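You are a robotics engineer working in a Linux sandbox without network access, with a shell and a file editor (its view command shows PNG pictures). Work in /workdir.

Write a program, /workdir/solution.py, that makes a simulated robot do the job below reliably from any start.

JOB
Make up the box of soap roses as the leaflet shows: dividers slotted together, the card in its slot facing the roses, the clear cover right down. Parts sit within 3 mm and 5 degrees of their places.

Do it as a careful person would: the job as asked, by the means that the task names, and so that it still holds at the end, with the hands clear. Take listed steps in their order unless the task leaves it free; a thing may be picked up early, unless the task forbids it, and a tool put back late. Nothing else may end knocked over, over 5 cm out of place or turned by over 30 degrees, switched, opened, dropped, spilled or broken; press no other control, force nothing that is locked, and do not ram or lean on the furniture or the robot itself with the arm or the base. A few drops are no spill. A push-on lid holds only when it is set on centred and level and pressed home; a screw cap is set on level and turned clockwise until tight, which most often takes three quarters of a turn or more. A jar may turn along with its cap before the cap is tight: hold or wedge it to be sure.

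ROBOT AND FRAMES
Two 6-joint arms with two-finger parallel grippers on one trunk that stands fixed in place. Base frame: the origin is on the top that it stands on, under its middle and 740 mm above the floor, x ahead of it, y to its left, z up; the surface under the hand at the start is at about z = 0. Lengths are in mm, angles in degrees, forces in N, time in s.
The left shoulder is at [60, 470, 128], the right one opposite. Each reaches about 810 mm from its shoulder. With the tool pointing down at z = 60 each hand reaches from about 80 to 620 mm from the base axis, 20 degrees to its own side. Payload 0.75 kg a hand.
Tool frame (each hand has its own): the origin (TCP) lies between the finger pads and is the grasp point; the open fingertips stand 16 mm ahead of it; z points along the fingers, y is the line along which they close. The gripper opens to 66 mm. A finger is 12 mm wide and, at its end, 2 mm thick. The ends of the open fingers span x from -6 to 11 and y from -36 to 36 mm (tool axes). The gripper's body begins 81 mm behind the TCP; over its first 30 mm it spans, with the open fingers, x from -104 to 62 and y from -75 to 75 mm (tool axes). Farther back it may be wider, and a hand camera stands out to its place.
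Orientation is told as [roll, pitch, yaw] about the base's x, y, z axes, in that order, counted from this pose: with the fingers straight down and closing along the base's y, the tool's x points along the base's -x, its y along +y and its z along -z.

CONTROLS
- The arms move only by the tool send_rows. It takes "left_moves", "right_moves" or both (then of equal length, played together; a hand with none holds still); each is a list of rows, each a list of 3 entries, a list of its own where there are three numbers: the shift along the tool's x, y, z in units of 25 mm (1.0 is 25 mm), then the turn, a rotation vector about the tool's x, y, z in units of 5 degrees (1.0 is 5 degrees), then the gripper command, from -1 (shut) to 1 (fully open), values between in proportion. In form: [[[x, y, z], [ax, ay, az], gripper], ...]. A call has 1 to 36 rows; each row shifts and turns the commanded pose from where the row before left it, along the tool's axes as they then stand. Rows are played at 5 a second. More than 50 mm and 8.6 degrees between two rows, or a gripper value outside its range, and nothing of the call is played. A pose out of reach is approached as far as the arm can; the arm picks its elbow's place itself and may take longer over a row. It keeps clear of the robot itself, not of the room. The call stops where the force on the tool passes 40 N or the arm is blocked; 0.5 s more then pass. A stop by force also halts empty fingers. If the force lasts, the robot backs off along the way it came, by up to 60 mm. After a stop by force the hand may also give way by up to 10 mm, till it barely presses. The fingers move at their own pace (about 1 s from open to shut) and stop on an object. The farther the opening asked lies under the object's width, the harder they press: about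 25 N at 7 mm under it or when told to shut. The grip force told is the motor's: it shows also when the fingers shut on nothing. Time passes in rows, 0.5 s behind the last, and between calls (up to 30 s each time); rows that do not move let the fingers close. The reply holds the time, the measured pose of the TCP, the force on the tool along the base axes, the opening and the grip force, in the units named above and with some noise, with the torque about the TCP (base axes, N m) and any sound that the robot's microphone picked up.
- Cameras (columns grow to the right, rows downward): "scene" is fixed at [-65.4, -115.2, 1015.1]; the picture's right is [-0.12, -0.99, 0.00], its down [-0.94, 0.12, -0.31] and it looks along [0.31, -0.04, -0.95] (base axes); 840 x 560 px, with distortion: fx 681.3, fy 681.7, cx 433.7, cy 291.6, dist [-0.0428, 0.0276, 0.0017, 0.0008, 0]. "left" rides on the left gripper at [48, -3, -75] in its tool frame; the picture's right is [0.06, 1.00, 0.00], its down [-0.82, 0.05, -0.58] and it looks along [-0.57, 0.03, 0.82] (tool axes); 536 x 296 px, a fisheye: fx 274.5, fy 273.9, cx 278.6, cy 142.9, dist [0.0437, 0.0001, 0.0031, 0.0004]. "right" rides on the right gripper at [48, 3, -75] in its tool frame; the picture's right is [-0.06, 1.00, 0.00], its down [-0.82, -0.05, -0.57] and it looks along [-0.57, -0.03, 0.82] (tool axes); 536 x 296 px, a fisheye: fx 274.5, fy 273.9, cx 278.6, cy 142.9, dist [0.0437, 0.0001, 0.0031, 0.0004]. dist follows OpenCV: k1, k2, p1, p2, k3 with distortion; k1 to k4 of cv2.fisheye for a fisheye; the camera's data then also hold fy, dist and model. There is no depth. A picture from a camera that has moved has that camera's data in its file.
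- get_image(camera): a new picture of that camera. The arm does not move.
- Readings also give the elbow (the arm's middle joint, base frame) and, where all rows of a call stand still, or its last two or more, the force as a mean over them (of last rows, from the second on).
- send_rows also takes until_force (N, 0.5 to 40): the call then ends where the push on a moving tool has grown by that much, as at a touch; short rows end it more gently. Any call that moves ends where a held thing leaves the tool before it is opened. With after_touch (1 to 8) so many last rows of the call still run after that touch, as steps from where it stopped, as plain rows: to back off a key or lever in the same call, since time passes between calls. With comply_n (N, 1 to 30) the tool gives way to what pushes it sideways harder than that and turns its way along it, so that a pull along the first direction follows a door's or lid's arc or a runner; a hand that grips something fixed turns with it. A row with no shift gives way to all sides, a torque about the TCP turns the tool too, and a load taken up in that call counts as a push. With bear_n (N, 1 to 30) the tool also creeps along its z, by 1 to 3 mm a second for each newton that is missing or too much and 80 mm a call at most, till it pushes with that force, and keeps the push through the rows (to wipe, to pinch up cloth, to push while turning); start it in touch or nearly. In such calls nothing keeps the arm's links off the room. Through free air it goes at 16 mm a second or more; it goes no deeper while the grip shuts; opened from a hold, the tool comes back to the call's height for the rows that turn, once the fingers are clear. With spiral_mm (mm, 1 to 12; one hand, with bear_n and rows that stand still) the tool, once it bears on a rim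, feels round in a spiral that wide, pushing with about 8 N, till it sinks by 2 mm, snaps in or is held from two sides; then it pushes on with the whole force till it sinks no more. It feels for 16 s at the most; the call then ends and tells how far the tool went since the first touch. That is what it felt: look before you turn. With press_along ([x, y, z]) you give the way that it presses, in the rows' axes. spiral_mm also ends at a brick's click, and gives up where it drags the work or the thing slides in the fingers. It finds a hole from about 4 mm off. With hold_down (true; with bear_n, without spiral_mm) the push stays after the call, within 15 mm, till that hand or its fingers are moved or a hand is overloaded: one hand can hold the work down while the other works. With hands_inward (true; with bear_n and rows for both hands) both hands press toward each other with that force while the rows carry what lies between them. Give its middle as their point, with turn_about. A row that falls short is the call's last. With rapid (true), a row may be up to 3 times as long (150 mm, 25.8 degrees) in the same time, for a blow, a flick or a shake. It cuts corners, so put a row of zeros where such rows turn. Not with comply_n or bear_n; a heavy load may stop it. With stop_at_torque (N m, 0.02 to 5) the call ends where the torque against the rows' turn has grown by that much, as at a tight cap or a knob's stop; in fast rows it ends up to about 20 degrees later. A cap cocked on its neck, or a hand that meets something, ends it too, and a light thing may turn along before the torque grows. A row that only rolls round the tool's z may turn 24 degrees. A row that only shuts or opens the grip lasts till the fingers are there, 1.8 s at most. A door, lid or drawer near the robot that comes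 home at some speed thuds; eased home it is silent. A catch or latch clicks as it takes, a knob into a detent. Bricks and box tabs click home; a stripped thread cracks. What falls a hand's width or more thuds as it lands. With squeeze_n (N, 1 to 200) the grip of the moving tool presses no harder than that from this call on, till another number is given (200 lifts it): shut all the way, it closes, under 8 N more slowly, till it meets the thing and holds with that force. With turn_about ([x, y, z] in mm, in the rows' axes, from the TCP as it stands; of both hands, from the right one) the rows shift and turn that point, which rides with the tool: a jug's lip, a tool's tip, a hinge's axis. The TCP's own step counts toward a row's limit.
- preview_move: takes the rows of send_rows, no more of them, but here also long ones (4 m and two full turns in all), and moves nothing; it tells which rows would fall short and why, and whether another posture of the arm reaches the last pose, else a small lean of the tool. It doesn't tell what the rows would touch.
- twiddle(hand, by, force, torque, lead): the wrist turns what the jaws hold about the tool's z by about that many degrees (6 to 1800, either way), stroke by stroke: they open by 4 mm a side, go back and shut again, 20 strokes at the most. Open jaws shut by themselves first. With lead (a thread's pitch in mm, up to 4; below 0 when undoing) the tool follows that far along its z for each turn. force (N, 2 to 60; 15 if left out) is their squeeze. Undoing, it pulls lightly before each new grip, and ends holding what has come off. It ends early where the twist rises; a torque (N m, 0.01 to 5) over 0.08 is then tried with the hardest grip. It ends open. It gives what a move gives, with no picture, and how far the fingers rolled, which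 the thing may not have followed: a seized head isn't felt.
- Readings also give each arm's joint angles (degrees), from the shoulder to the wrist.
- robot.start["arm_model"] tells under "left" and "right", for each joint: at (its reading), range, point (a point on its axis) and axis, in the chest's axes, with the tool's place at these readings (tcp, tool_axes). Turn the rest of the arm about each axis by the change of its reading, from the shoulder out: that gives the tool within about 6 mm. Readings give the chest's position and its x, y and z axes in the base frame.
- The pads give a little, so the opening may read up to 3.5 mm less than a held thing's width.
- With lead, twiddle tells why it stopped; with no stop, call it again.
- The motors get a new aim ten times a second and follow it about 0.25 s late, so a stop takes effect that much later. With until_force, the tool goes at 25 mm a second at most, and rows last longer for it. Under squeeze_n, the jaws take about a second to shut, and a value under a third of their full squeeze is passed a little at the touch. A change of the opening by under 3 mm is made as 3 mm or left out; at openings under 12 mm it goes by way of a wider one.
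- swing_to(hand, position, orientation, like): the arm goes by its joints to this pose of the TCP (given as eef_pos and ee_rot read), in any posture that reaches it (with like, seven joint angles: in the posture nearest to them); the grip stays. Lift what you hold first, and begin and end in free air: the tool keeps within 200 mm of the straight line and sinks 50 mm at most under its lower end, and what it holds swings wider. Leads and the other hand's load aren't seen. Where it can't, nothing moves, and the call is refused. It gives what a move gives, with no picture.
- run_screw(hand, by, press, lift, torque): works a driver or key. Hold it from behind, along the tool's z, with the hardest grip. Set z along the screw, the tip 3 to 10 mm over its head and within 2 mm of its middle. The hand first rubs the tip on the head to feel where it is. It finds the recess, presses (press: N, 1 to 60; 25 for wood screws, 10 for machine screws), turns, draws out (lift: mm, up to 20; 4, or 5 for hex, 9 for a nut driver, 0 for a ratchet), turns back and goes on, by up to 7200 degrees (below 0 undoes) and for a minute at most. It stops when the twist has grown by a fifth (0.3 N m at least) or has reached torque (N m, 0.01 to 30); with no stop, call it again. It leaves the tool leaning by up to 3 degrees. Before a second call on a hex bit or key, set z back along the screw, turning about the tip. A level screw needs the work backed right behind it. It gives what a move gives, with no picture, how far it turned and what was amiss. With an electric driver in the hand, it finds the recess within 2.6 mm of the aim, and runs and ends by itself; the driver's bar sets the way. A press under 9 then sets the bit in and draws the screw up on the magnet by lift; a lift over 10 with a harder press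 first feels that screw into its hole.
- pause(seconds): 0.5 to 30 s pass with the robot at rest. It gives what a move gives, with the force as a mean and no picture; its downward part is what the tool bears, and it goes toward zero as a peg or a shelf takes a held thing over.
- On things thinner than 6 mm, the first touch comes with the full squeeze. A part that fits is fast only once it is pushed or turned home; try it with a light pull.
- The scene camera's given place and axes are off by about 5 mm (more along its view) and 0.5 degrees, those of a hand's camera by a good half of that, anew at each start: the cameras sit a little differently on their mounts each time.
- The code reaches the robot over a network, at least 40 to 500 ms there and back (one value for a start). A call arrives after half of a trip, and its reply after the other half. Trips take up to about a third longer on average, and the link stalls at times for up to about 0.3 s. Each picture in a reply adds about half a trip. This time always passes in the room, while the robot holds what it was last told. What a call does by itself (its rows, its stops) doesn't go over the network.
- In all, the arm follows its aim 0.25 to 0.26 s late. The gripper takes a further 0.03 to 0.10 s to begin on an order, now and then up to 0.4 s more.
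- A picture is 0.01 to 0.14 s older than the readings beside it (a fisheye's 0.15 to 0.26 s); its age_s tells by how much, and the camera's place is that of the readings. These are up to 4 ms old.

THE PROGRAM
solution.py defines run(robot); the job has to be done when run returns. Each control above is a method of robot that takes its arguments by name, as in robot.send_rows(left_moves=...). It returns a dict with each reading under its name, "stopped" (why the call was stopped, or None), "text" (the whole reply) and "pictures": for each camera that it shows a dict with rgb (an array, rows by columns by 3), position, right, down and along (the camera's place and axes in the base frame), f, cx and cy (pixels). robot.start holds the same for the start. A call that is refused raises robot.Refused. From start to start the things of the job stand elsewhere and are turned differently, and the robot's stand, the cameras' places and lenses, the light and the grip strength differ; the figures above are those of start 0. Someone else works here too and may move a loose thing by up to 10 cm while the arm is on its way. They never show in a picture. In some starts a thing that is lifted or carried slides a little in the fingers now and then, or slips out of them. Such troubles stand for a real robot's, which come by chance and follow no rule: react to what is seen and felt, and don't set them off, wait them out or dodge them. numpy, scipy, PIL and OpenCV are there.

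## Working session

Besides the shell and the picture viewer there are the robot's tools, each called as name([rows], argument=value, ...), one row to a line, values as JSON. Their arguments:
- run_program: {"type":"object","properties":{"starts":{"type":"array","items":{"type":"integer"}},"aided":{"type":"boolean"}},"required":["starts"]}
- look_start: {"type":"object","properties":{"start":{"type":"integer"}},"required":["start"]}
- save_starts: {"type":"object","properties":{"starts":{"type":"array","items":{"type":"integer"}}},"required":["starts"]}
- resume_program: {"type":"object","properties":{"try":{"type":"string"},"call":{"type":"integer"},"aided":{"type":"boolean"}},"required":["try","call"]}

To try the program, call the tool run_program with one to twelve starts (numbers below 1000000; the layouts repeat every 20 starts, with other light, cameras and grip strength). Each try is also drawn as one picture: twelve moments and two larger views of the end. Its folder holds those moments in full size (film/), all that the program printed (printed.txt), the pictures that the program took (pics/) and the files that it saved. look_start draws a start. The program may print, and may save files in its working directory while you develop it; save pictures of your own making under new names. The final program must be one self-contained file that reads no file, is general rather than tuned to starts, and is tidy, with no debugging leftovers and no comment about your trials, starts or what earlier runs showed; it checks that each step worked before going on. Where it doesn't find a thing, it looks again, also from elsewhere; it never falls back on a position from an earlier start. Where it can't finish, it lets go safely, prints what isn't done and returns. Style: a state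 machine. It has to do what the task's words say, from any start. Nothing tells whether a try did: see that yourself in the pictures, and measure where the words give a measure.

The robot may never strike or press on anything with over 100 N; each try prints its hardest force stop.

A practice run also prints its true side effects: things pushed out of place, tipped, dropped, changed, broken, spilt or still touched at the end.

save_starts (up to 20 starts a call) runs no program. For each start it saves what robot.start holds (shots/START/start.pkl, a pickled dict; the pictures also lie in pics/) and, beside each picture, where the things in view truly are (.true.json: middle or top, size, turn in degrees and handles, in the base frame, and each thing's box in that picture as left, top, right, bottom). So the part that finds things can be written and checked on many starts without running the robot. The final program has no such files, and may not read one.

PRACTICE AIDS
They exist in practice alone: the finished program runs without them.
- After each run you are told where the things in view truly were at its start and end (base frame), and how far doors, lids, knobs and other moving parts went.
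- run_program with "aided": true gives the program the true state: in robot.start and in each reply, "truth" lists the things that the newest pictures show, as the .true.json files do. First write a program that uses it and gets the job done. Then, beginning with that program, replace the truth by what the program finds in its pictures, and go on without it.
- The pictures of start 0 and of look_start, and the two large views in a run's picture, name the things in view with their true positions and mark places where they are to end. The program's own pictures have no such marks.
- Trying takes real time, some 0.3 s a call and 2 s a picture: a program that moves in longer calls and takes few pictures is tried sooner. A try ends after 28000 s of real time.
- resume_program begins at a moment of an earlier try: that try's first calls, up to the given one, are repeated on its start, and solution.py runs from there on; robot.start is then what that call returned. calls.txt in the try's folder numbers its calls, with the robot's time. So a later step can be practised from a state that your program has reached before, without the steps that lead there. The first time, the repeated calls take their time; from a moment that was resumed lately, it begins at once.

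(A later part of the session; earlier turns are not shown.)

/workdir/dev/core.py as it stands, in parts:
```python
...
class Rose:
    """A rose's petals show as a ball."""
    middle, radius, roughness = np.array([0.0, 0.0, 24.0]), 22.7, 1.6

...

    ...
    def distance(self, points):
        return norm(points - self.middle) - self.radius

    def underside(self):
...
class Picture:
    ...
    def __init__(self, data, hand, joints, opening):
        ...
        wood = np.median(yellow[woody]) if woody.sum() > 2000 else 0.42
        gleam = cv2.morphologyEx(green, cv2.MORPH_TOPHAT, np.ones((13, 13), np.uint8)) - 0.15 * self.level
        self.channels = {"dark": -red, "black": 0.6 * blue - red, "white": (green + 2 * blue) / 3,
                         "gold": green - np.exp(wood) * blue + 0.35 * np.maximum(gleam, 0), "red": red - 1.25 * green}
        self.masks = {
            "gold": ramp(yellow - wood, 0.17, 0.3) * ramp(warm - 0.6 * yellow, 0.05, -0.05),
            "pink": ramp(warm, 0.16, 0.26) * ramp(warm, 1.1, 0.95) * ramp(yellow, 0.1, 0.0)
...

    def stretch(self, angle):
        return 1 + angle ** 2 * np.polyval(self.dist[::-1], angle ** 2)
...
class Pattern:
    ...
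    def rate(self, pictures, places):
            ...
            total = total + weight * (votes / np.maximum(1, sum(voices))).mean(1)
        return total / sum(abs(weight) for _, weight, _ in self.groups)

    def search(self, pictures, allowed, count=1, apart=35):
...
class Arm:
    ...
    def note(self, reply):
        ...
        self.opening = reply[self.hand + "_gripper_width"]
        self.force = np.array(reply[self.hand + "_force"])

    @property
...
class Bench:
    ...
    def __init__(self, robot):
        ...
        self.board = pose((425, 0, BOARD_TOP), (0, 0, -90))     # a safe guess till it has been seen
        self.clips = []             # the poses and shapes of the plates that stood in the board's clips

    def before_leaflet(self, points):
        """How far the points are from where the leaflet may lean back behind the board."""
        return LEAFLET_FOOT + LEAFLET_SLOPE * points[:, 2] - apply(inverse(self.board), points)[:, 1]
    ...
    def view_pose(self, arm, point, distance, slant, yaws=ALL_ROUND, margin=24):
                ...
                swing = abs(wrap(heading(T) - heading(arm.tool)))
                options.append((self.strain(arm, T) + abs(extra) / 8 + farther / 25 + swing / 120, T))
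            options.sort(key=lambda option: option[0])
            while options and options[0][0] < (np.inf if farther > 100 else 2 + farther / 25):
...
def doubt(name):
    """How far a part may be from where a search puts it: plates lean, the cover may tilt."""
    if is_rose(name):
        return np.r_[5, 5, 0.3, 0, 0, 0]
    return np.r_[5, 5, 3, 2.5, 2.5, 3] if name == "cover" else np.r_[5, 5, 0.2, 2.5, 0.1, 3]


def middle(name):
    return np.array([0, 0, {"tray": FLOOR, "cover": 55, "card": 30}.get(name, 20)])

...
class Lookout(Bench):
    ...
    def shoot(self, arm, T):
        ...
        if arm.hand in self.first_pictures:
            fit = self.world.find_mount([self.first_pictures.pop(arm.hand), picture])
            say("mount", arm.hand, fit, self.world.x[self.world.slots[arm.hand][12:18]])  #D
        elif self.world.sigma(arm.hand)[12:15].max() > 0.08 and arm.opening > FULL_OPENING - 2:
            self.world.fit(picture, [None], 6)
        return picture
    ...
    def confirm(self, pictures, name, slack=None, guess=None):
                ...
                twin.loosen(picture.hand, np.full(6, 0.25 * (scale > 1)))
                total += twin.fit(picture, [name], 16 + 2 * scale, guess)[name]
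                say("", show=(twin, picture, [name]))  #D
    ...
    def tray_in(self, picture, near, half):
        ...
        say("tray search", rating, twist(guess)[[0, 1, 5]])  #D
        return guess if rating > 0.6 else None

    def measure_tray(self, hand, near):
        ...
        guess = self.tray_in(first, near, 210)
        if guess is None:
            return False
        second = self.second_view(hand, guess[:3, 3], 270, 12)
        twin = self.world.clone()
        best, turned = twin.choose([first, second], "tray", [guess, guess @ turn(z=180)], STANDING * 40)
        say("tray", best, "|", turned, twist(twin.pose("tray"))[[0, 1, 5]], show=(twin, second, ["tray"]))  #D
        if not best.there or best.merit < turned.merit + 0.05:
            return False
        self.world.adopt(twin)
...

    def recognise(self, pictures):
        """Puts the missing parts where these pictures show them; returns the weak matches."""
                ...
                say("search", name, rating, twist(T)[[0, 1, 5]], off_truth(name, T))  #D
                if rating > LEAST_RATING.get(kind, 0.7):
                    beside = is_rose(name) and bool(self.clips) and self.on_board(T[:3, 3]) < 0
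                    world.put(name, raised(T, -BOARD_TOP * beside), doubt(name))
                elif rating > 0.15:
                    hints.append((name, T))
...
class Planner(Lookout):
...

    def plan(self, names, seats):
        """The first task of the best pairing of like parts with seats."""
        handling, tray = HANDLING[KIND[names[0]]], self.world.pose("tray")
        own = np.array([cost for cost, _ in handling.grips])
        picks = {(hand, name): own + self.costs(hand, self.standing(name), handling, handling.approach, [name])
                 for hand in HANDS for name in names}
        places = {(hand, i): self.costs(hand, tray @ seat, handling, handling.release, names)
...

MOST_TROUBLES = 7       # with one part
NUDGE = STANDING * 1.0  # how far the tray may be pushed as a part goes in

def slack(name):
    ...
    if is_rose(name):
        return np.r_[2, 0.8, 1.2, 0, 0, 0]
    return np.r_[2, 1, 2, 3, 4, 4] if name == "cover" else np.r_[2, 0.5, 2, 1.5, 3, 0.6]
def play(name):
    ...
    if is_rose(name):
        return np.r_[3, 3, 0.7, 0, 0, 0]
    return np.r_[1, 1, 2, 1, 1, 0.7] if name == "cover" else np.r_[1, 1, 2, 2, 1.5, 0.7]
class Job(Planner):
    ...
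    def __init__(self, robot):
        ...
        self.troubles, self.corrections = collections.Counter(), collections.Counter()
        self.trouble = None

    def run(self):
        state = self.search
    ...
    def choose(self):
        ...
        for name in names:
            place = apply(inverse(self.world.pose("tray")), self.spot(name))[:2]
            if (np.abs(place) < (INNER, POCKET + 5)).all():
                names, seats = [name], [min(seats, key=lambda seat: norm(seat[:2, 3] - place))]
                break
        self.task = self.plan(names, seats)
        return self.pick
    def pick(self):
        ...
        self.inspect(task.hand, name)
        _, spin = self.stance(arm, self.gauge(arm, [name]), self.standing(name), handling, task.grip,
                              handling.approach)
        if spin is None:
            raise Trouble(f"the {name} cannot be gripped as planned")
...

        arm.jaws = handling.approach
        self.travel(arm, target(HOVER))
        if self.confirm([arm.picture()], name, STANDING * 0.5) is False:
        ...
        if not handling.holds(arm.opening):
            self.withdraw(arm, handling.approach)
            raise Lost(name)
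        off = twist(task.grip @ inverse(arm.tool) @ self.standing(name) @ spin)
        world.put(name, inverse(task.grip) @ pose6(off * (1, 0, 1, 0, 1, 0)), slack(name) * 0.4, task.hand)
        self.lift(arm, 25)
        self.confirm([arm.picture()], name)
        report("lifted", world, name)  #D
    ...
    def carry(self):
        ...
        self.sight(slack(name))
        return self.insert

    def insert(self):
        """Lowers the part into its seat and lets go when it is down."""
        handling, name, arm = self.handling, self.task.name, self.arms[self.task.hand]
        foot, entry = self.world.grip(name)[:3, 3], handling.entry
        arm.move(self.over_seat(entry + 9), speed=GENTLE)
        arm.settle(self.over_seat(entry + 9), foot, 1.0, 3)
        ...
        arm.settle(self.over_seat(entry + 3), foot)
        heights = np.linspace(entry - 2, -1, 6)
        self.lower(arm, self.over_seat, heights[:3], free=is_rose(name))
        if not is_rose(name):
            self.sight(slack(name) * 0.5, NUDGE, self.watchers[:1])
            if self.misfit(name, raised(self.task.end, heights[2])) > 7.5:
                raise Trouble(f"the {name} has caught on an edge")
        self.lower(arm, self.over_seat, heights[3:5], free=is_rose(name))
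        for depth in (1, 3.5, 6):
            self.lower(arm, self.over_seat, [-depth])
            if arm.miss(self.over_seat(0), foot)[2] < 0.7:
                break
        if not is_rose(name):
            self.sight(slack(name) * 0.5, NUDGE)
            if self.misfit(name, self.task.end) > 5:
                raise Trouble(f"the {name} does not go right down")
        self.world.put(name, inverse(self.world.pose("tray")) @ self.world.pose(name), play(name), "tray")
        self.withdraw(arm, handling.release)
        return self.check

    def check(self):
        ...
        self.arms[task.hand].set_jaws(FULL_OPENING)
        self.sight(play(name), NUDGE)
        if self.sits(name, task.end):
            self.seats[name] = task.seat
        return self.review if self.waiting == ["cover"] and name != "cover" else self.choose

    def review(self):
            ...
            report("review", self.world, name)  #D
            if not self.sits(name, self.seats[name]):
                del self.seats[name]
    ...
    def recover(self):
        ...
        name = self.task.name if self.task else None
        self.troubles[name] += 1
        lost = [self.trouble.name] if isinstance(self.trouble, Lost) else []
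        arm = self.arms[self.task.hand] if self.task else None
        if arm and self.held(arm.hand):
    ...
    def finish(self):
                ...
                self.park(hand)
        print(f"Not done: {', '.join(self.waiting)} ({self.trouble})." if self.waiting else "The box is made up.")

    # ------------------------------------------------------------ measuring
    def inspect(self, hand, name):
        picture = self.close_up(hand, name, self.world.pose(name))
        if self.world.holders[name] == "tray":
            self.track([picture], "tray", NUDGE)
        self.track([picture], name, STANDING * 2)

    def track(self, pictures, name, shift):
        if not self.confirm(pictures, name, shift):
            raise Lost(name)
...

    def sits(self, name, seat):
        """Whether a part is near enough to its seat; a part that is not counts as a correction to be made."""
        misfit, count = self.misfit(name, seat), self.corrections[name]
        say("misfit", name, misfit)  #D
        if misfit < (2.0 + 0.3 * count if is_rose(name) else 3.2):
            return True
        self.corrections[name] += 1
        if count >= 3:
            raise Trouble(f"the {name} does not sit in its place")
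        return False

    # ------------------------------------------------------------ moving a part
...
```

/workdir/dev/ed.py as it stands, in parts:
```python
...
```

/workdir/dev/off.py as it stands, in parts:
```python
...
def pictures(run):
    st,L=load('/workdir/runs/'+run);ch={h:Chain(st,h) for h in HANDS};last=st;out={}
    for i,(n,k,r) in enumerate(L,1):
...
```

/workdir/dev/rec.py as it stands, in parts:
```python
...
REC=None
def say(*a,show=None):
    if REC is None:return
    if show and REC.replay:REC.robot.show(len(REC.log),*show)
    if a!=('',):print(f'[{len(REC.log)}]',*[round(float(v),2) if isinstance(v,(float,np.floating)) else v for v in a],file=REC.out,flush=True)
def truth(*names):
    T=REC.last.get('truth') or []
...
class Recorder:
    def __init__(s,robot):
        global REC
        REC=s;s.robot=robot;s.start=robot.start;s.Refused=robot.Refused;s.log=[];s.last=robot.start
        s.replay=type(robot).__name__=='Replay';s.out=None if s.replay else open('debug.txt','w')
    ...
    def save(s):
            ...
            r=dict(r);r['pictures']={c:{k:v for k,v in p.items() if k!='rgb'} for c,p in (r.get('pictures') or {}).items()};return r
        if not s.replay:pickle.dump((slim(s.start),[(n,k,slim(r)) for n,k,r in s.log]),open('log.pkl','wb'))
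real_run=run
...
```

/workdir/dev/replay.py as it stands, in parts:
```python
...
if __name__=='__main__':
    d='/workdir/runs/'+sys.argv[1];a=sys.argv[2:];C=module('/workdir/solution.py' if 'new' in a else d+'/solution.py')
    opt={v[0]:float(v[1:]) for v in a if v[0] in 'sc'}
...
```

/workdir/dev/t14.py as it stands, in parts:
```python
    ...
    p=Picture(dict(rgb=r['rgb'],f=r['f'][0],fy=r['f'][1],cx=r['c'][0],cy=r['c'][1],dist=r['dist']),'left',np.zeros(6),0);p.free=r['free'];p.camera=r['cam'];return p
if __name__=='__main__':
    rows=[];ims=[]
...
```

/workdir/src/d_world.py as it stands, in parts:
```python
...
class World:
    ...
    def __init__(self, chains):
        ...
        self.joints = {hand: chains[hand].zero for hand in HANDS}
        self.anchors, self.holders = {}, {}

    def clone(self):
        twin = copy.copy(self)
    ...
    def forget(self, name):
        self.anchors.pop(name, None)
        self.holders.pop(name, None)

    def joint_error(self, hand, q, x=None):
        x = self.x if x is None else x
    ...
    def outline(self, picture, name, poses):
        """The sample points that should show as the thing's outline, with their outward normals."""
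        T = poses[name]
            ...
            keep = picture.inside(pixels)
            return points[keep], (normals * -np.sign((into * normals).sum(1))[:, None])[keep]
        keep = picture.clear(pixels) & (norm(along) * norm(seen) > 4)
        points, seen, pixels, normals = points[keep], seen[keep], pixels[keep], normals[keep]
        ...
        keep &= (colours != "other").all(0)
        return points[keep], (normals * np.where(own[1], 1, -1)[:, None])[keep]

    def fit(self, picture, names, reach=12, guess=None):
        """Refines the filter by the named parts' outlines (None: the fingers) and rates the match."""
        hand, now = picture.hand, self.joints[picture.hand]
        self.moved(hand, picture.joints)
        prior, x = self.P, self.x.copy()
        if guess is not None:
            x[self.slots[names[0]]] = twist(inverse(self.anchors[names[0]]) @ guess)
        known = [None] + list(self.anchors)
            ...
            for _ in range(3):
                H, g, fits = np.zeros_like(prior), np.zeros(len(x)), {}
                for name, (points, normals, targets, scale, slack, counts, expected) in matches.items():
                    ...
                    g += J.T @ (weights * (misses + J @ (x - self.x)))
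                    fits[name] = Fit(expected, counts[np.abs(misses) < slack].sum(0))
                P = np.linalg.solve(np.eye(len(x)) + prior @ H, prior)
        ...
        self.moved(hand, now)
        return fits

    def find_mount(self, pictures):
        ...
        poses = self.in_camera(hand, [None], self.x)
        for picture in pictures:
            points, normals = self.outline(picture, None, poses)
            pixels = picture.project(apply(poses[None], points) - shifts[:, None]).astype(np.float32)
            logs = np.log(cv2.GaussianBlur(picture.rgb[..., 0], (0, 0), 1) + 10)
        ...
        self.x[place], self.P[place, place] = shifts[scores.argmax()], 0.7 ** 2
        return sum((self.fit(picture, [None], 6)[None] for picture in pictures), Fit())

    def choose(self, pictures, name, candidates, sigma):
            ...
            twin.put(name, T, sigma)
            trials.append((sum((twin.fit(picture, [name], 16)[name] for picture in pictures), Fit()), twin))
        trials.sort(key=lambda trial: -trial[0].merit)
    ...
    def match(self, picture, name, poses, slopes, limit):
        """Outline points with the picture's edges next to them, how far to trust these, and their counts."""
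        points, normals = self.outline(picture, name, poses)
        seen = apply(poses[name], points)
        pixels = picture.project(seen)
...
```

View /workdir/dev/a.png

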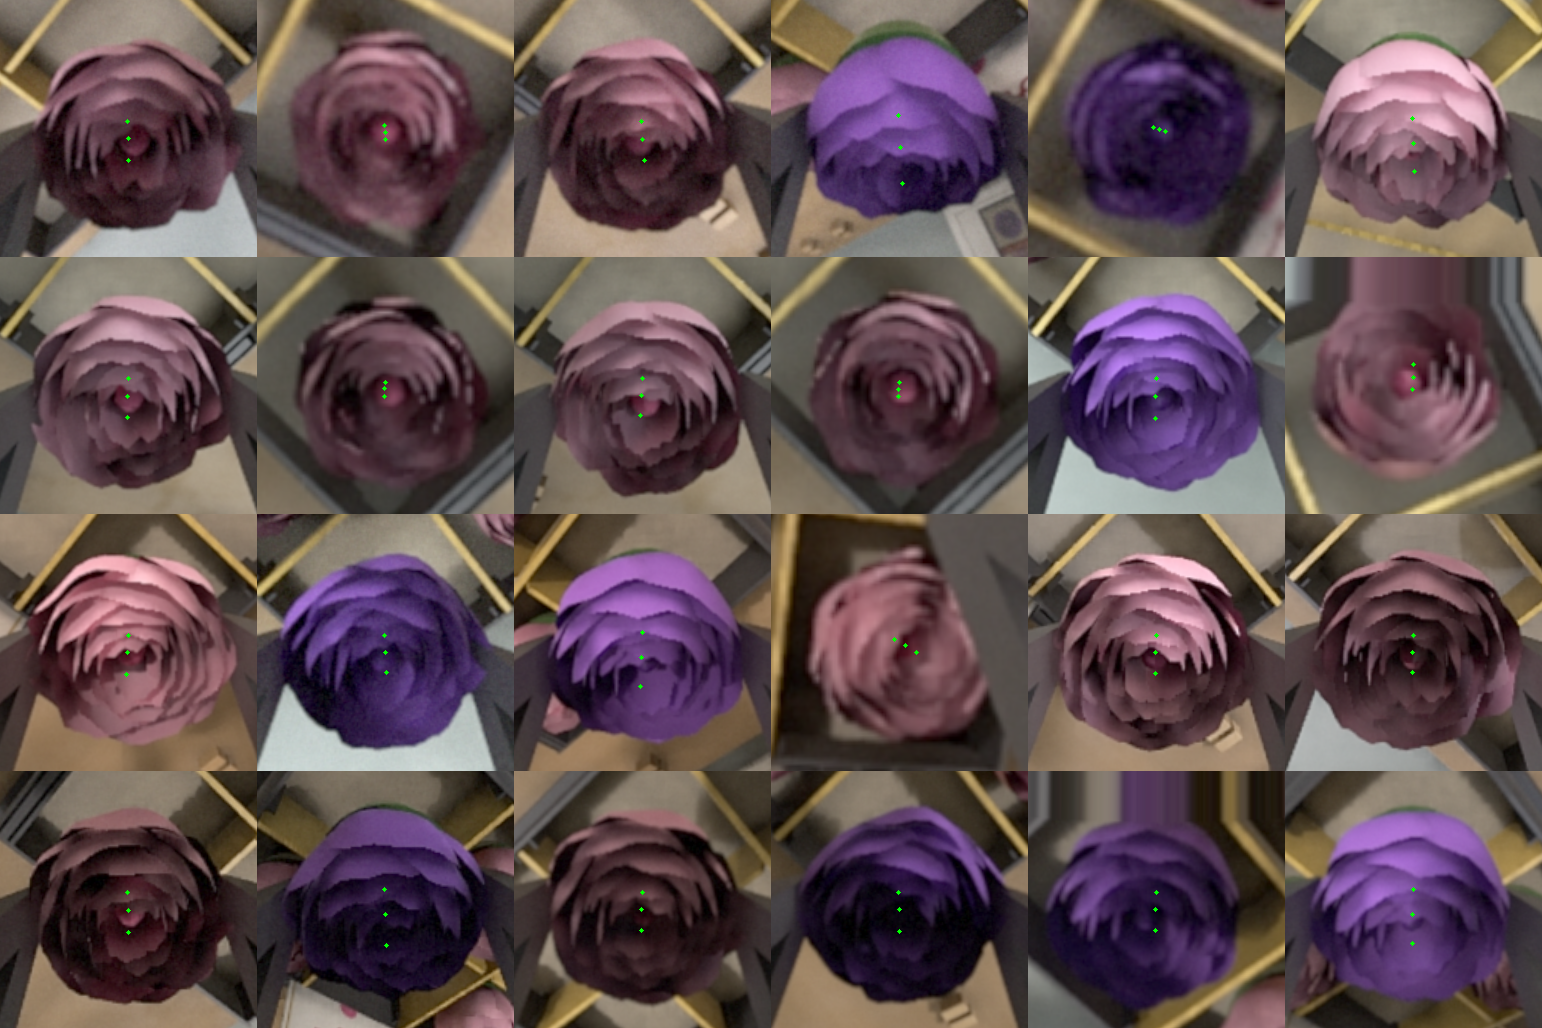

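```bash
cd /workdir && cp -r src /tmp/src_bak3 && cat > /tmp/e1.py <<'EOF'
import sys;sys.path.insert(0,'/workdir/dev')
from ed import sub
sub('src/b_models.py',
"np.array([0.0, 0.0, 24.0]), 22.7, 1.6","np.array([0.0, 0.0, 27.0]), 23.1, 1.6",
"        return norm(points - self.middle) - self.radius\n","        return norm(points - (0, 0, 24)) - self.radius\n")
sub('src/c_vision.py',
'''        gleam = cv2.morphologyEx(green, cv2.MORPH_TOPHAT, np.ones((13, 13), np.uint8)) - 0.15 * self.level
        self.channels = {"dark": -red, "black": 0.6 * blue - red, "white": (green + 2 * blue) / 3,
                         "gold": green - np.exp(wood) * blue + 0.35 * np.maximum(gleam, 0), "red": red - 1.25 * green}
''','''        self.channels = {"dark": -red, "black": 0.6 * blue - red, "white": (green + 2 * blue) / 3,
                         "gold": green - np.exp(wood) * blue + 0.35 * self.gleam(green, 13),
                         "red": red - 1.25 * (green - self.gleam(blue, 41))}
''',
'''    def stretch(self, angle):''','''    def gleam(self, channel, width):
        """How much brighter than their surroundings narrow things are; a sheen takes their colour away."""
        peaks = cv2.morphologyEx(channel, cv2.MORPH_TOPHAT, np.ones((width, width), np.uint8))
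        return np.maximum(peaks - 0.15 * self.level, 0)

    def stretch(self, angle):''')
sub('src/d_world.py',
'''        self.anchors, self.holders = {}, {}
''','''        self.anchors, self.holders = {}, {}
        self.fixtures = set()       # the dividers that are in, whose outlines count as the tray's
''',
'''        self.holders.pop(name, None)
''','''        self.holders.pop(name, None)
        self.fixtures.discard(name)
''',
'''        """The sample points that should show as the thing's outline, with their outward normals."""''',
'''        """The sample points that should show as the thing's outline, their outward normals and their worth."""''',
'''            return points[keep], (normals * -np.sign((into * normals).sum(1))[:, None])[keep]
''','''            return points[keep], (normals * -np.sign((into * normals).sum(1))[:, None])[keep], np.ones(keep.sum())
''',
'''        return points[keep], (normals * np.where(own[1], 1, -1)[:, None])[keep]

    def fit(self, picture, names, reach=12, guess=None):
        """Refines the filter by the named parts' outlines (None: the fingers) and rates the match."""
        hand, now = picture.hand, self.joints[picture.hand]
''','''        shaded = np.isin(colours, ("cream", "pink", "purple")).any(0) & (name == "tray" and bool(self.fixtures))
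        return points[keep], (normals * np.where(own[1], 1, -1)[:, None])[keep], np.where(shaded, 0.25, 1)[keep]

    def fit(self, picture, thing, reach=12, guess=None):
        """Refines the filter by a thing's outline (None: the fingers') and rates the match."""
        hand, now = picture.hand, self.joints[picture.hand]
        names = [thing] + sorted(self.fixtures if thing == "tray" else ())
''',
"x[self.slots[names[0]]] = twist(inverse(self.anchors[names[0]]) @ guess)","x[self.slots[thing]] = twist(inverse(self.anchors[thing]) @ guess)",
"H, g, fits = np.zeros_like(prior), np.zeros(len(x)), {}","H, g, total = np.zeros_like(prior), np.zeros(len(x)), Fit()",
"                    fits[name] = Fit(","                    total += Fit(",
"        return fits\n","        return total\n",
"            points, normals = self.outline(picture, None, poses)","            points, normals, _ = self.outline(picture, None, poses)",
"        return sum((self.fit(picture, [None], 6)[None] for picture in pictures), Fit())\n",
"        for picture in pictures:\n            self.fit(picture, None, 6)\n",
"twin.fit(picture, [name], 16)[name] for","twin.fit(picture, name, 16) for",
"        points, normals = self.outline(picture, name, poses)\n        seen","        points, normals, worth = self.outline(picture, name, poses)\n        seen",
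"counts, J = np.c_[np.ones(len(own)), unit(own[:, :2]) ** 2], own @ slopes","counts, J = np.c_[np.ones(len(own)), unit(own[:, :2]) ** 2] * worth[:, None], own @ slopes")
sub('src/f_arm.py','''        self.force = np.array(reply[self.hand + "_force"])\n''','')
sub('src/g_bench.py',
'''        self.clips = []             # the poses and shapes of the plates that stood in the board's clips
''','''        self.clips = []             # the poses and shapes of the plates that stood in the board's clips
        self.unrest = 0.0           # after a trouble, other views and grips than the handiest get their turn
        self.dice = np.random.default_rng(0)
''',
'''                options.append((self.strain(arm, T) + abs(extra) / 8 + farther / 25 + swing / 120, T))
''','''                cost = self.strain(arm, T) + abs(extra) / 8 + farther / 25 + swing / 120
                options.append((cost + self.unrest * self.dice.uniform(-1, 1), T))
''')
sub('src/h_lookout.py',
"            fit = self.world.find_mount(","            self.world.find_mount(",
'say("mount", arm.hand, fit, self','say("mount", arm.hand, self',
"self.world.fit(picture, [None], 6)","self.world.fit(picture, None, 6)",
"total += twin.fit(picture, [name], 16 + 2 * scale, guess)[name]","total += twin.fit(picture, name, 16 + 2 * scale, guess)",
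'''        return guess if rating > 0.6 else None
''','''        if "tray" in self.world.anchors and abs(wrap(heading(guess) - heading(self.world.pose("tray")))) > 90:
            guess = guess @ turn(z=180)
        return guess if rating > 0.6 else None
''',
'''        best, turned = twin.choose([first, second], "tray", [guess, guess @ turn(z=180)], STANDING * 40)
        say("tray", best, "|", turned, twist(twin.pose("tray"))[[0, 1, 5]], show=(twin, second, ["tray"]))  #D
        if not best.there or best.merit < turned.merit + 0.05:
''','''        guesses = [guess] if twin.fixtures else [guess, guess @ turn(z=180)]
        best, *others = twin.choose([first, second], "tray", guesses, STANDING * 40)
        say("tray", best, "|", others, twist(twin.pose("tray"))[[0, 1, 5]], show=(twin, second, ["tray"]))  #D
        if not best.there or any(best.merit < other.merit + 0.05 for other in others):
''',
'''            if guess is None:
                continue
            if abs(wrap(heading(guess) - heading(self.world.pose("tray")))) > 90:
                guess = guess @ turn(z=180)
            if norm(guess[:2, 3] - self.spot("tray")[:2]) < 45 and self.confirm([picture], "tray", guess=guess):
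                if self.confirm([self.second_view(hand, self.spot("tray"), 270, 20)], "tray", STANDING * 0.1):
                    self.calibrated.add(hand)
''','''            if guess is None or norm(guess[:2, 3] - self.spot("tray")[:2]) > 45:
                continue
            if self.confirm([picture], "tray", guess=guess):
                if self.confirm([self.second_view(hand, self.spot("tray"), 270, 20)], "tray", STANDING * 0.1):
                    self.calibrated.add(hand)
''',
'''                if rating > LEAST_RATING.get(kind, 0.7):
                    beside = is_rose(name) and bool(self.clips) and self.on_board(T[:3, 3]) < 0
                    world.put(name, raised(T, -BOARD_TOP * beside), doubt(name))
''','''                if rating > LEAST_RATING.get(kind, 0.7):
                    self.note_found(name, T)
''',
'''    def recognise(self, pictures):''','''    def note_found(self, name, T):
        """Puts a part on what is under it: the tray, the board or the table."""
        local = inverse(self.world.pose("tray")) @ T
        if (np.abs(local[:2, 3]) < (INNER, POCKET + 5)).all():
            self.world.put(name, raised(local, FLOOR), doubt(name), "tray")
        else:
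            beside = is_rose(name) and bool(self.clips) and self.on_board(T[:3, 3]) < 0
            self.world.put(name, raised(T, -BOARD_TOP * beside), doubt(name))

    def recognise(self, pictures):''')
sub('src/i_plan.py',
'''    def plan(self, names, seats):
        """The first task of the best pairing of like parts with seats."""
        handling, tray = HANDLING[KIND[names[0]]], self.world.pose("tray")
        own = np.array([cost for cost, _ in handling.grips])
        picks = {(hand, name): own + self.costs(hand, self.standing(name), handling, handling.approach, [name])
''','''    def approach(self, name):
        """The opening with which the hand comes to a part; there is less room in the tray."""
        handling = HANDLING[KIND[name]]
        return handling.release if self.world.holders[name] == "tray" else handling.approach

    def plan(self, names, seats):
        """The first task of the best pairing of like parts with seats."""
        handling, tray = HANDLING[KIND[names[0]]], self.world.pose("tray")
        own = np.array([cost + self.unrest * self.dice.random() for cost, _ in handling.grips])
        picks = {(hand, name): own + self.costs(hand, self.standing(name), handling, self.approach(name), [name])
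''')
sub('src/j_job.py',
"        return np.r_[2, 0.8, 1.2, 0, 0, 0]","        return np.r_[0.6, 0.6, 3, 0, 0, 0]",
"        return np.r_[3, 3, 0.7, 0, 0, 0]","        return np.r_[2, 2, 0.1, 0, 0, 0]",
'''        self.trouble = None

''','''        self.flaws = {}         # the parts that could not be brought nearer to their seats, and how far off
        self.trouble = None

''',
'''            place = apply(inverse(self.world.pose("tray")), self.spot(name))[:2]
            if (np.abs(place) < (INNER, POCKET + 5)).all():
                names, seats = [name], [min(seats, key=lambda seat: norm(seat[:2, 3] - place))]
                break
''','''            if self.world.holders[name] == "tray":
                place = self.world.grip(name)[:2, 3]
                names, seats = [name], [min(seats, key=lambda seat: norm(seat[:2, 3] - place))]
                break
        self.unrest = min(3, max(self.troubles[name] for name in names))
''',
'''        _, spin = self.stance(arm, self.gauge(arm, [name]), self.standing(name), handling, task.grip,
                              handling.approach)
''','''        opening = self.approach(name)
        _, spin = self.stance(arm, self.gauge(arm, [name]), self.standing(name), handling, task.grip, opening)
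''',
"        arm.jaws = handling.approach\n","        arm.jaws = opening\n",
"            self.withdraw(arm, handling.approach)\n            raise Lost","            self.withdraw(arm, opening)\n            raise Lost",
'''        world.put(name, inverse(task.grip) @ pose6(off * (1, 0, 1, 0, 1, 0)), slack(name) * 0.4, task.hand)
''','''        world.put(name, inverse(task.grip) @ pose6(off * (1, 0, 1, 0, 1, 0)), slack(name) * 0.4, task.hand)
        world.fixtures.discard(name)
''',
'''        heights = np.linspace(entry - 2, -1, 6)
        self.lower(arm, self.over_seat, heights[:3], free=is_rose(name))
        if not is_rose(name):
            self.sight(slack(name) * 0.5, NUDGE, self.watchers[:1])
            if self.misfit(name, raised(self.task.end, heights[2])) > 7.5:
                raise Trouble(f"the {name} has caught on an edge")
        self.lower(arm, self.over_seat, heights[3:5], free=is_rose(name))
        for depth in (1, 3.5, 6):
            self.lower(arm, self.over_seat, [-depth])
            if arm.miss(self.over_seat(0), foot)[2] < 0.7:
                break
        if not is_rose(name):
            self.sight(slack(name) * 0.5, NUDGE)
            if self.misfit(name, self.task.end) > 5:
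                raise Trouble(f"the {name} does not go right down")
        self.world.put(name, inverse(self.world.pose("tray")) @ self.world.pose(name), play(name), "tray")
        self.withdraw(arm, handling.release)
        return self.check
''','''        return self.set_in if is_rose(name) else self.slide_in

    def set_in(self):
        """Stands a rose in the middle of its cell."""
        name, arm = self.task.name, self.arms[self.task.hand]
        foot = self.world.grip(name)[:3, 3]
        self.lower(arm, self.over_seat, (22, 13, 5), free=True)
        arm.settle(self.over_seat(4), foot, 0.6, 4)
        for height in (0, -2.5):
            self.lower(arm, self.over_seat, [height])
            if arm.miss(self.over_seat(0), foot)[2] < 2:
                break
        place = apply(inverse(self.world.pose("tray")), self.world.pose(name)[:3, 3])
        report("release", self.world, name)  #D
        self.world.put(name, pose((*place[:2], FLOOR)), play(name) * 0.3, "tray")
        self.withdraw(arm, self.handling.release)
        return self.check

    def slide_in(self):
        """Lowers a part along its guides, and lets go when it is seen to be down."""
        name, arm = self.task.name, self.arms[self.task.hand]
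        foot, heights = self.world.grip(name)[:3, 3], np.linspace(self.handling.entry - 2, -1, 6)
        self.lower(arm, self.over_seat, heights[:3])
        self.sight(slack(name) * 0.5, NUDGE, self.watchers[:1])
        if self.misfit(name, raised(self.task.end, heights[2])) > 7.5:
            raise Trouble(f"the {name} has caught on an edge")
        self.lower(arm, self.over_seat, heights[3:5])
        for depth in (1, 3.5, 6):
            self.lower(arm, self.over_seat, [-depth])
            if arm.miss(self.over_seat(0), foot)[2] < 0.7:
                break
        self.sight(slack(name) * 0.5, NUDGE)
        if self.misfit(name, self.task.end) > 5:
            raise Trouble(f"the {name} does not go right down")
        self.world.put(name, inverse(self.world.pose("tray")) @ self.world.pose(name), play(name), "tray")
        self.withdraw(arm, self.handling.release)
        return self.check
''',
'''        """Lowers the part into its seat and lets go when it is down."""
        handling, name, arm = self.handling, self.task.name, self.arms[self.task.hand]
        foot, entry = self.world.grip(name)[:3, 3], handling.entry
''','''        """Lines the part up just over the mouth of its seat."""
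        name, arm = self.task.name, self.arms[self.task.hand]
        foot, entry = self.world.grip(name)[:3, 3], self.handling.entry
''',
"    def insert(self):","    def line_up(self):",
"        return self.insert\n","        return self.line_up\n",
'''        self.sight(play(name), NUDGE)
        if self.sits(name, task.end):
            self.seats[name] = task.seat
''','''        self.sight(play(name) * (0.5 if is_rose(name) else 1), NUDGE)
        if self.sits(name, task.end, 3.2):
            self.seats[name] = task.seat
            if "divider" in name:
                self.world.fixtures.add(name)
''',
"            if not self.sits(name, self.seats[name]):","            if not self.sits(name, self.seats[name], 2.2 + 0.3 * self.corrections[name]):",
'''        self.troubles[name] += 1
''','''        self.troubles[name] += 1
        self.unrest = min(3, self.troubles[name])
''',
'''        print(f"Not done: {', '.join(self.waiting)} ({self.trouble})." if self.waiting else "The box is made up.")
''','''        for name, misfit in self.flaws.items():
            print(f"Not done: the {name} sits {misfit:.1f} mm off its place.")
        if self.waiting:
            print(f"Not done: {', '.join(self.waiting)} ({self.trouble}).")
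        elif not self.flaws:
            print("The box is made up.")
''',
'''        if is_rose(name):
            return norm(((T - seat)[:3, 3]) * (1, 1, 0.5))
        foot = SHAPES[name].underside()
''','''        if is_rose(name):
            return norm((T - seat)[:2, 3])
        if name == "cover":
            ends = [(-100, 0, 0), (100, 0, 0)]
            return norm((apply(T, ends) - apply(seat, ends)) * (0.4, 0.4, 1)).max()
        foot = SHAPES[name].underside()
''',
'''    def sits(self, name, seat):
        """Whether a part is near enough to its seat; a part that is not counts as a correction to be made."""
        misfit, count = self.misfit(name, seat), self.corrections[name]
        say("misfit", name, misfit)  #D
        if misfit < (2.0 + 0.3 * count if is_rose(name) else 3.2):
            return True
        self.corrections[name] += 1
        if count >= 3:
            raise Trouble(f"the {name} does not sit in its place")
        return False
''','''    def sits(self, name, seat, limit):
        """Whether a part is to stay as it is: it is within the limit of its seat, or cannot be taken up again."""
        misfit = self.misfit(name, seat)
        say("misfit", name, misfit)  #D
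        self.flaws.pop(name, None)
        if misfit > limit and self.corrections[name] < MOST_CORRECTIONS:
            with contextlib.suppress(OutOfReach):
                self.plan([name], [seat])
                self.corrections[name] += 1
                return False
        if misfit > max(limit, TOLERANCE):
            self.flaws[name] = misfit
        return True
''',
'''MOST_TROUBLES = 7       # with one part
''','''TOLERANCE = 3.0
MOST_TROUBLES = 7       # with one part
MOST_CORRECTIONS = 3
''')
EOF
python /tmp/e1.py && cat dev/viz.py && cat > dev/build.py <<'EOF'
import glob,sys,re
src=''.join(open(f).read() for f in sorted(glob.glob('/workdir/src/*.py')))
open('/workdir/dev/core.py','w').write(src)
if sys.argv[1:]==['final']:
    out=''.join(l for l in src.splitlines(True) if not l.rstrip().endswith('#D'))
    out=re.sub(r'\n{4,}','\n\n\n',out);open('/workdir/solution.py','w').write(out)
elif len(sys.argv)>1:
    extra=''.join('\n\n'+open('/workdir/dev/'+f).read() for f in sys.argv[1:])
    open('/workdir/solution.py','w').write(src+extra)
EOF
python dev/build.py rec.py; python -m pyflakes solution.py 2>&1 | head
```

```text
import numpy as np,cv2
def overlay(C,w,pic,names,s=1.5,mask=True,base=None):
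    im=base if base is not None else cv2.resize(np.ascontiguousarray(pic.rgb[...,::-1]).astype(np.uint8),None,fx=s,fy=s,interpolation=cv2.INTER_CUBIC)
    poses=w.in_camera(pic.hand,[None]+list(w.anchors),w.x)
    if mask:
        cs,_=cv2.findContours(cv2.resize((~pic.free).astype(np.uint8),None,fx=s,fy=s,interpolation=cv2.INTER_NEAREST),cv2.RETR_LIST,cv2.CHAIN_APPROX_NONE);cv2.drawContours(im,cs,-1,(160,90,0),1)
    for n in names:
        P,N=w.outline(pic,n,poses)
        if not len(P):continue
        uv=pic.project(C.apply(poses[n],P));col=C.SHAPES[n].colour if n else 'dark'
        o,g=pic.find_edges(col,uv,N,np.full(len(P),2.5))
        for p,ok in zip(uv,(abs(o)<1)&(g>C.LEAST_STEP[col])):
            cv2.circle(im,tuple(((p+.5)*s-.5).round().astype(int)),1,(0,255,0) if ok else (0,0,255),-1)
    return im
def sheet(ims,cols=2,out='/workdir/dev/a.png'):
    ims=list(ims)
    while len(ims)%cols:ims.append(np.zeros_like(ims[0]))
    cv2.imwrite(out,np.vstack([np.hstack(ims[i:i+cols]) for i in range(0,len(ims),cols)]))
python3.13: No module named pyflakes
```

```bash
cd /workdir && export OMP_NUM_THREADS=1 OPENBLAS_NUM_THREADS=1 && cat > /tmp/e2.py <<'EOF'
import sys;sys.path.insert(0,'/workdir/dev')
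from ed import sub
sub('dev/viz.py',"    for n in names:\n        P,N=w.outline(pic,n,poses)","    for n in list(names)+sorted(getattr(w,'fixtures',()) if 'tray' in names else ()):\n        P,N=w.outline(pic,n,poses)[:2]")
sub('dev/rec.py',
"    if show and REC.replay:REC.robot.show(len(REC.log),*show)\n",
"    if show and REC.replay:REC.robot.show(len(REC.log),*show)\n    if show:REC.snaps.append(('post',len(REC.log),state(show[0],False),[tag(show[1])],show[2][0],None))\n",
"def truth(*names):",
'''def state(w,full):return dict(x=w.x.copy(),P=w.P.astype('f4') if full else None,joints=dict(w.joints),anchors=dict(w.anchors),holders=dict(w.holders),fixtures=set(w.fixtures))
def tag(p):return (getattr(p,'call',0),p.hand,p.joints,p.opening)
plain_confirm,plain_picture=Lookout.confirm,Arm.picture
def confirm(s,pictures,name,slack=None,guess=None):
    before=state(s.world,True);r=plain_confirm(s,pictures,name,slack,guess)
    if r is not True:REC.snaps.append(('pre',len(REC.log),before,[tag(p) for p in pictures],name,slack))
    return r
def picture(s):
    p=plain_picture(s);p.call=len(REC.log);return p
Lookout.confirm,Arm.picture=confirm,picture
def truth(*names):''',
"s.log=[];","s.log=[];s.snaps=[];",
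"open('log.pkl','wb'))","open('log.pkl','wb'));pickle.dump(s.snaps,open('snaps.pkl','wb'))")
EOF
python /tmp/e2.py; python dev/build.py rec.py
cat > dev/show.py <<'EOF'
"""python dev/show.py RUN [sSCALE] [cCOLS] calls...: overlays from the snapshots of a run (N or N:x:y:w:h)"""
import sys;sys.path.insert(0,'/workdir/dev')
from off import *
def world_of(st,s):
    w=World({h:Chain(st,h) for h in HANDS});vars(w).update({k:(v.astype(float) if k=='P' else copy.copy(v)) for k,v in s.items() if v is not None})
    if s['P'] is None:w.P*=1e-4
    return w
def picture_of(L,t):
    p=L[t[0]-1][2]['pictures'][t[1]];return Picture({**p,'rgb':cv2.imread(p['file'])[...,::-1]},*t[1:])
if __name__=='__main__':
    import pickle;d='/workdir/runs/'+sys.argv[1];a=sys.argv[2:];st,L=load(d);opt={v[0]:float(v[1:]) for v in a if v[0] in 'sc'};sc=opt.get('s',1.4)
    want={int(v.split(':')[0]):[int(u) for u in v.split(':')[1:]] for v in a if v[0].isdigit()};last={};ims={}
    for kind,call,s,tags,name,_ in pickle.load(open(d+'/snaps.pkl','rb')):
        if kind=='post' and call in want:last[call,tags[0][0],name]=s,tags[0]
    for (call,k,name),(s,t) in last.items():
        w=world_of(st,s);p=picture_of(L,t);w.register(p);ims[call,k,t[1]]=overlay(C,w,p,[name],sc,base=ims.get((call,k,t[1])))
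    out=[]
    for (call,k,h),im in ims.items():
        if want[call]:x,y,w,hh=[int(v*sc) for v in want[call]];im=cv2.getRectSubPix(im,(w,hh),(x,y))
        cv2.putText(im,f'{k}{h[0]}',(5,20),0,.7,(0,255,255),2);out.append(im)
    sheet(out,int(opt.get('c',2)))
EOF
cat > dev/lint.py <<'EOF'
"""undefined globals, attributes of self that nobody sets, and unused definitions in a built file"""
import ast,builtins,sys,re
src=open(sys.argv[1] if len(sys.argv)>1 else '/workdir/solution.py').read();t=ast.parse(src)
stored={n.id for n in ast.walk(t) if isinstance(n,ast.Name) and not isinstance(n.ctx,ast.Load)}|{n.name for n in ast.walk(t) if isinstance(n,(ast.FunctionDef,ast.ClassDef,ast.ExceptHandler))}|{n.arg for n in ast.walk(t) if isinstance(n,ast.arg)}|{(a.asname or a.name) for n in ast.walk(t) if isinstance(n,(ast.Import,ast.ImportFrom)) for a in n.names}
loaded={n.id for n in ast.walk(t) if isinstance(n,ast.Name) and isinstance(n.ctx,ast.Load)}
attrs={n.attr for n in ast.walk(t) if isinstance(n,ast.Attribute) and not isinstance(n.ctx,ast.Load)};used={n.attr for n in ast.walk(t) if isinstance(n,ast.Attribute) and isinstance(n.ctx,ast.Load)}
print('undefined',loaded-stored-set(dir(builtins)))
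print('no such attr',{n.attr for n in ast.walk(t) if isinstance(n,ast.Attribute) and isinstance(n.value,ast.Name) and n.value.id in('self','world','arm','task','handling','picture','twin') and n.attr not in attrs|stored})
print('unused',(stored|attrs)-loaded-used-{'_',None})
import symtable
def walk(s,top):
    for y in s.get_symbols():
        if y.is_global() and y.is_referenced() and y.get_name() not in top and not hasattr(builtins,y.get_name()):print('global?',s.get_name(),y.get_name())
    for c in s.get_children():walk(c,top)
S=symtable.symtable(src,'x','exec');walk(S,{y.get_name() for y in S.get_symbols() if y.is_assigned() or y.is_imported()})
print('long',[i+1 for i,l in enumerate(src.split('\n')) if len(l)>120 and '#D' not in l][:10])
EOF
python dev/build.py final; python dev/lint.py; python dev/build.py rec.py
cat > dev/t15.py <<'EOF'
# old-code replay -> the same confirms with the new code
import sys;sys.path.insert(0,'/workdir/dev')
from off import *;from replay import *
import io,contextlib
run=sys.argv[1];lo=int(sys.argv[2]);d='/workdir/runs/'+run;O=module(d+'/solution.py');R=Replay(d,O);old=O.Lookout.confirm;out=[]
def conv(p):return Picture(dict(rgb=p.rgb,f=p.focal[0],fy=p.focal[1],cx=p.centre[0],cy=p.centre[1],dist=p.dist),p.hand,p.joints,p.opening)
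def confirm(s,pictures,name,slack=None,guess=None):
    n=len(O.REC.log)
    if n>=lo and 'rose' not in name:
        w=World(s.world.chains);vars(w).update({k:copy.copy(v) for k,v in vars(s.world).items()});w.fixtures={k for k in s.seats if 'div' in k}
        if slack is not None:w.loosen(name,slack)
        ps=[conv(p) for p in pictures];f=sum((w.fit(p,name,18,guess) for p in ps),Fit());extra=''
        if name=='tray' and ps[0].camera[2,3]>230:r,g=search_tray(ps[0],w.pose('tray')[:2,3]+40,210);extra=f'search {r:.2f} {(g-w.pose("tray"))[:2,3].round()}'
    r=old(s,pictures,name,slack,guess)
    if n>=lo and 'rose' not in name:out.append(f'{n} {name} old {r} new {f.there} {f} {(w.pose(name)-s.world.pose(name))[:3,3].round(1)} {extra}')
    return r
O.Lookout.confirm=confirm
with contextlib.redirect_stdout(io.StringIO()):
    try:O.run(R)
    except (End,O.Trouble):pass
print('\n'.join(out))
EOF
(python dev/t15.py 017_start10 595 > /tmp/a.txt & python dev/t15.py 017_start8 300 > /tmp/b.txt; wait); head -32 /tmp/a.txt; head -14 /tmp/b.txt
```

```text
undefined set()
no such attr set()
unused {'__add__'}
long []
599 tray old True new True 113/151 47/49 66/102 [ 0.1 -0.   0. ] 
605 tray old True new True 31/32 12/13 19/19 [-0.  0. -0.] search 0.28 [ 10. -11.]
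607 tray old True new True 180/199 63/66 117/133 [-0.1  0.4  0. ] search 0.72 [-2.  4.]
646 tray old True new True 154/185 55/58 100/127 [-0.1  0.   0. ] 
648 tray old True new True 144/173 47/49 97/124 [-0.1  0.1  0. ] 
665 tray old True new True 211/266 52/56 159/209 [-0.2  0.1  0. ] 
667 tray old True new True 434/564 57/75 377/489 [-0.1  0.1  0. ] search 0.70 [-2. -2.]
669 tray old True new True 437/562 59/85 377/477 [0.2 0.2 0. ] search 0.59 [1. 1.]
671 cover old True new True 116/154 33/49 83/105 [ 0.3 -0.7 -0.5] 
673 cover old True new True 64/64 5/5 59/59 [-0. -0.  0.] 
679 cover old True new True 37/37 5/5 32/32 [0.7 0.1 0.2] 
683 tray old True new True 226/279 44/56 182/223 [ 0.4 -0.2  0. ] search 0.76 [-2.  1.]
683 cover old True new True 153/168 27/32 126/136 [ 1.   0.  -0.4] 
689 tray old True new True 239/293 45/57 194/237 [ 0.1 -0.1  0. ] search 0.64 [-5.  4.]
689 cover old True new True 138/170 22/34 116/136 [ 0.5 -0.3 -0. ] 
696 tray old True new True 142/191 29/42 114/149 [0.2 0.1 0. ] search 0.30 [181. -62.]
696 cover old True new True 76/120 14/25 62/95 [-0.1 -0.4 -0.6] 
703 tray old True new True 181/264 35/57 146/207 [ 0.2 -0.1  0. ] search 0.31 [172. -56.]
703 cover old True new True 118/152 22/30 96/122 [-0.1 -0.1  0.1] 
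709 tray old True new True 234/308 65/82 169/226 [-2.1  1.3 -0. ] search 0.26 [190. -53.]
709 cover old True new True 134/170 23/34 111/136 [0.1 0.4 0.3] 
712 tray old True new False 142/308 60/88 83/221 [ 0.2 -0.  -0. ] search 0.44 [-11.  -5.]
712 cover old False new True 108/144 29/46 79/98 [ 4.3 -1.8  0.1] 
714 tray old False new False 190/438 35/96 155/342 [ 0.3 -0.3 -0. ] search 0.34 [ -17. -107.]
716 tray old True new True 238/436 59/87 178/350 [ 0.1  0.3 -0. ] search 0.74 [-5.  1.]
718 cover old False new True 92/122 15/26 77/96 [1.4 1.7 5. ] 
720 tray old False new False 236/514 48/163 187/351 [-0.2 -0.3  0. ] search 0.30 [ -14. -104.]
722 tray old True new True 248/443 65/88 184/355 [ 0.2  0.4 -0. ] search 0.69 [-5.  1.]
724 cover old False new True 92/125 14/28 78/97 [2.9 4.  4.3] 
726 tray old False new False 242/492 47/143 195/350 [-0.2 -0.5  0. ] search 0.34 [ -14. -107.]
728 tray old True new True 283/498 62/88 221/410 [ 0.2  0.3 -0. ] search 0.68 [-5.  1.]
730 cover old False new True 94/121 15/22 79/99 [-0.1  4.9  4.7] 
301 tray old True new True 109/133 18/27 90/106 [ 0.3 -0.2 -0. ] 
306 tray old False new True 110/134 19/27 91/107 [ 0.2 -0.2  0. ] 
316 tray old False new True 108/133 16/26 92/107 [-0.1  1.   0. ] 
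326 tray old True new True 106/130 17/26 89/104 [ 1.1 -0.6  0. ] 
331 tray old True new True 110/129 20/25 90/104 [ 0.6 -0.3  0. ] 
346 tray old True new True 114/135 31/39 82/95 [ 0.5 -0.2  0. ] 
358 tray old True new True 104/135 20/23 84/112 [ 0.2 -0.4  0. ] 
362 tray old True new True 114/148 24/25 89/123 [ 0.1 -0.   0. ] 
375 tray old True new True 125/179 32/51 93/128 [-0.6 -0.1  0. ] 
377 tray old True new True 274/392 56/118 219/273 [-0.6 -0.5  0. ] 
380 tray old True new True 277/394 61/118 216/276 [-0.8 -0.5  0. ] 
392 tray old True new True 158/188 50/61 108/127 [-0.   0.1 -0. ] 
394 tray old True new True 146/179 43/57 102/121 [-0.1 -0.2  0. ] 
413 tray old True new True 212/252 43/55 169/197 [-0.2 -0.6  0. ] 
```

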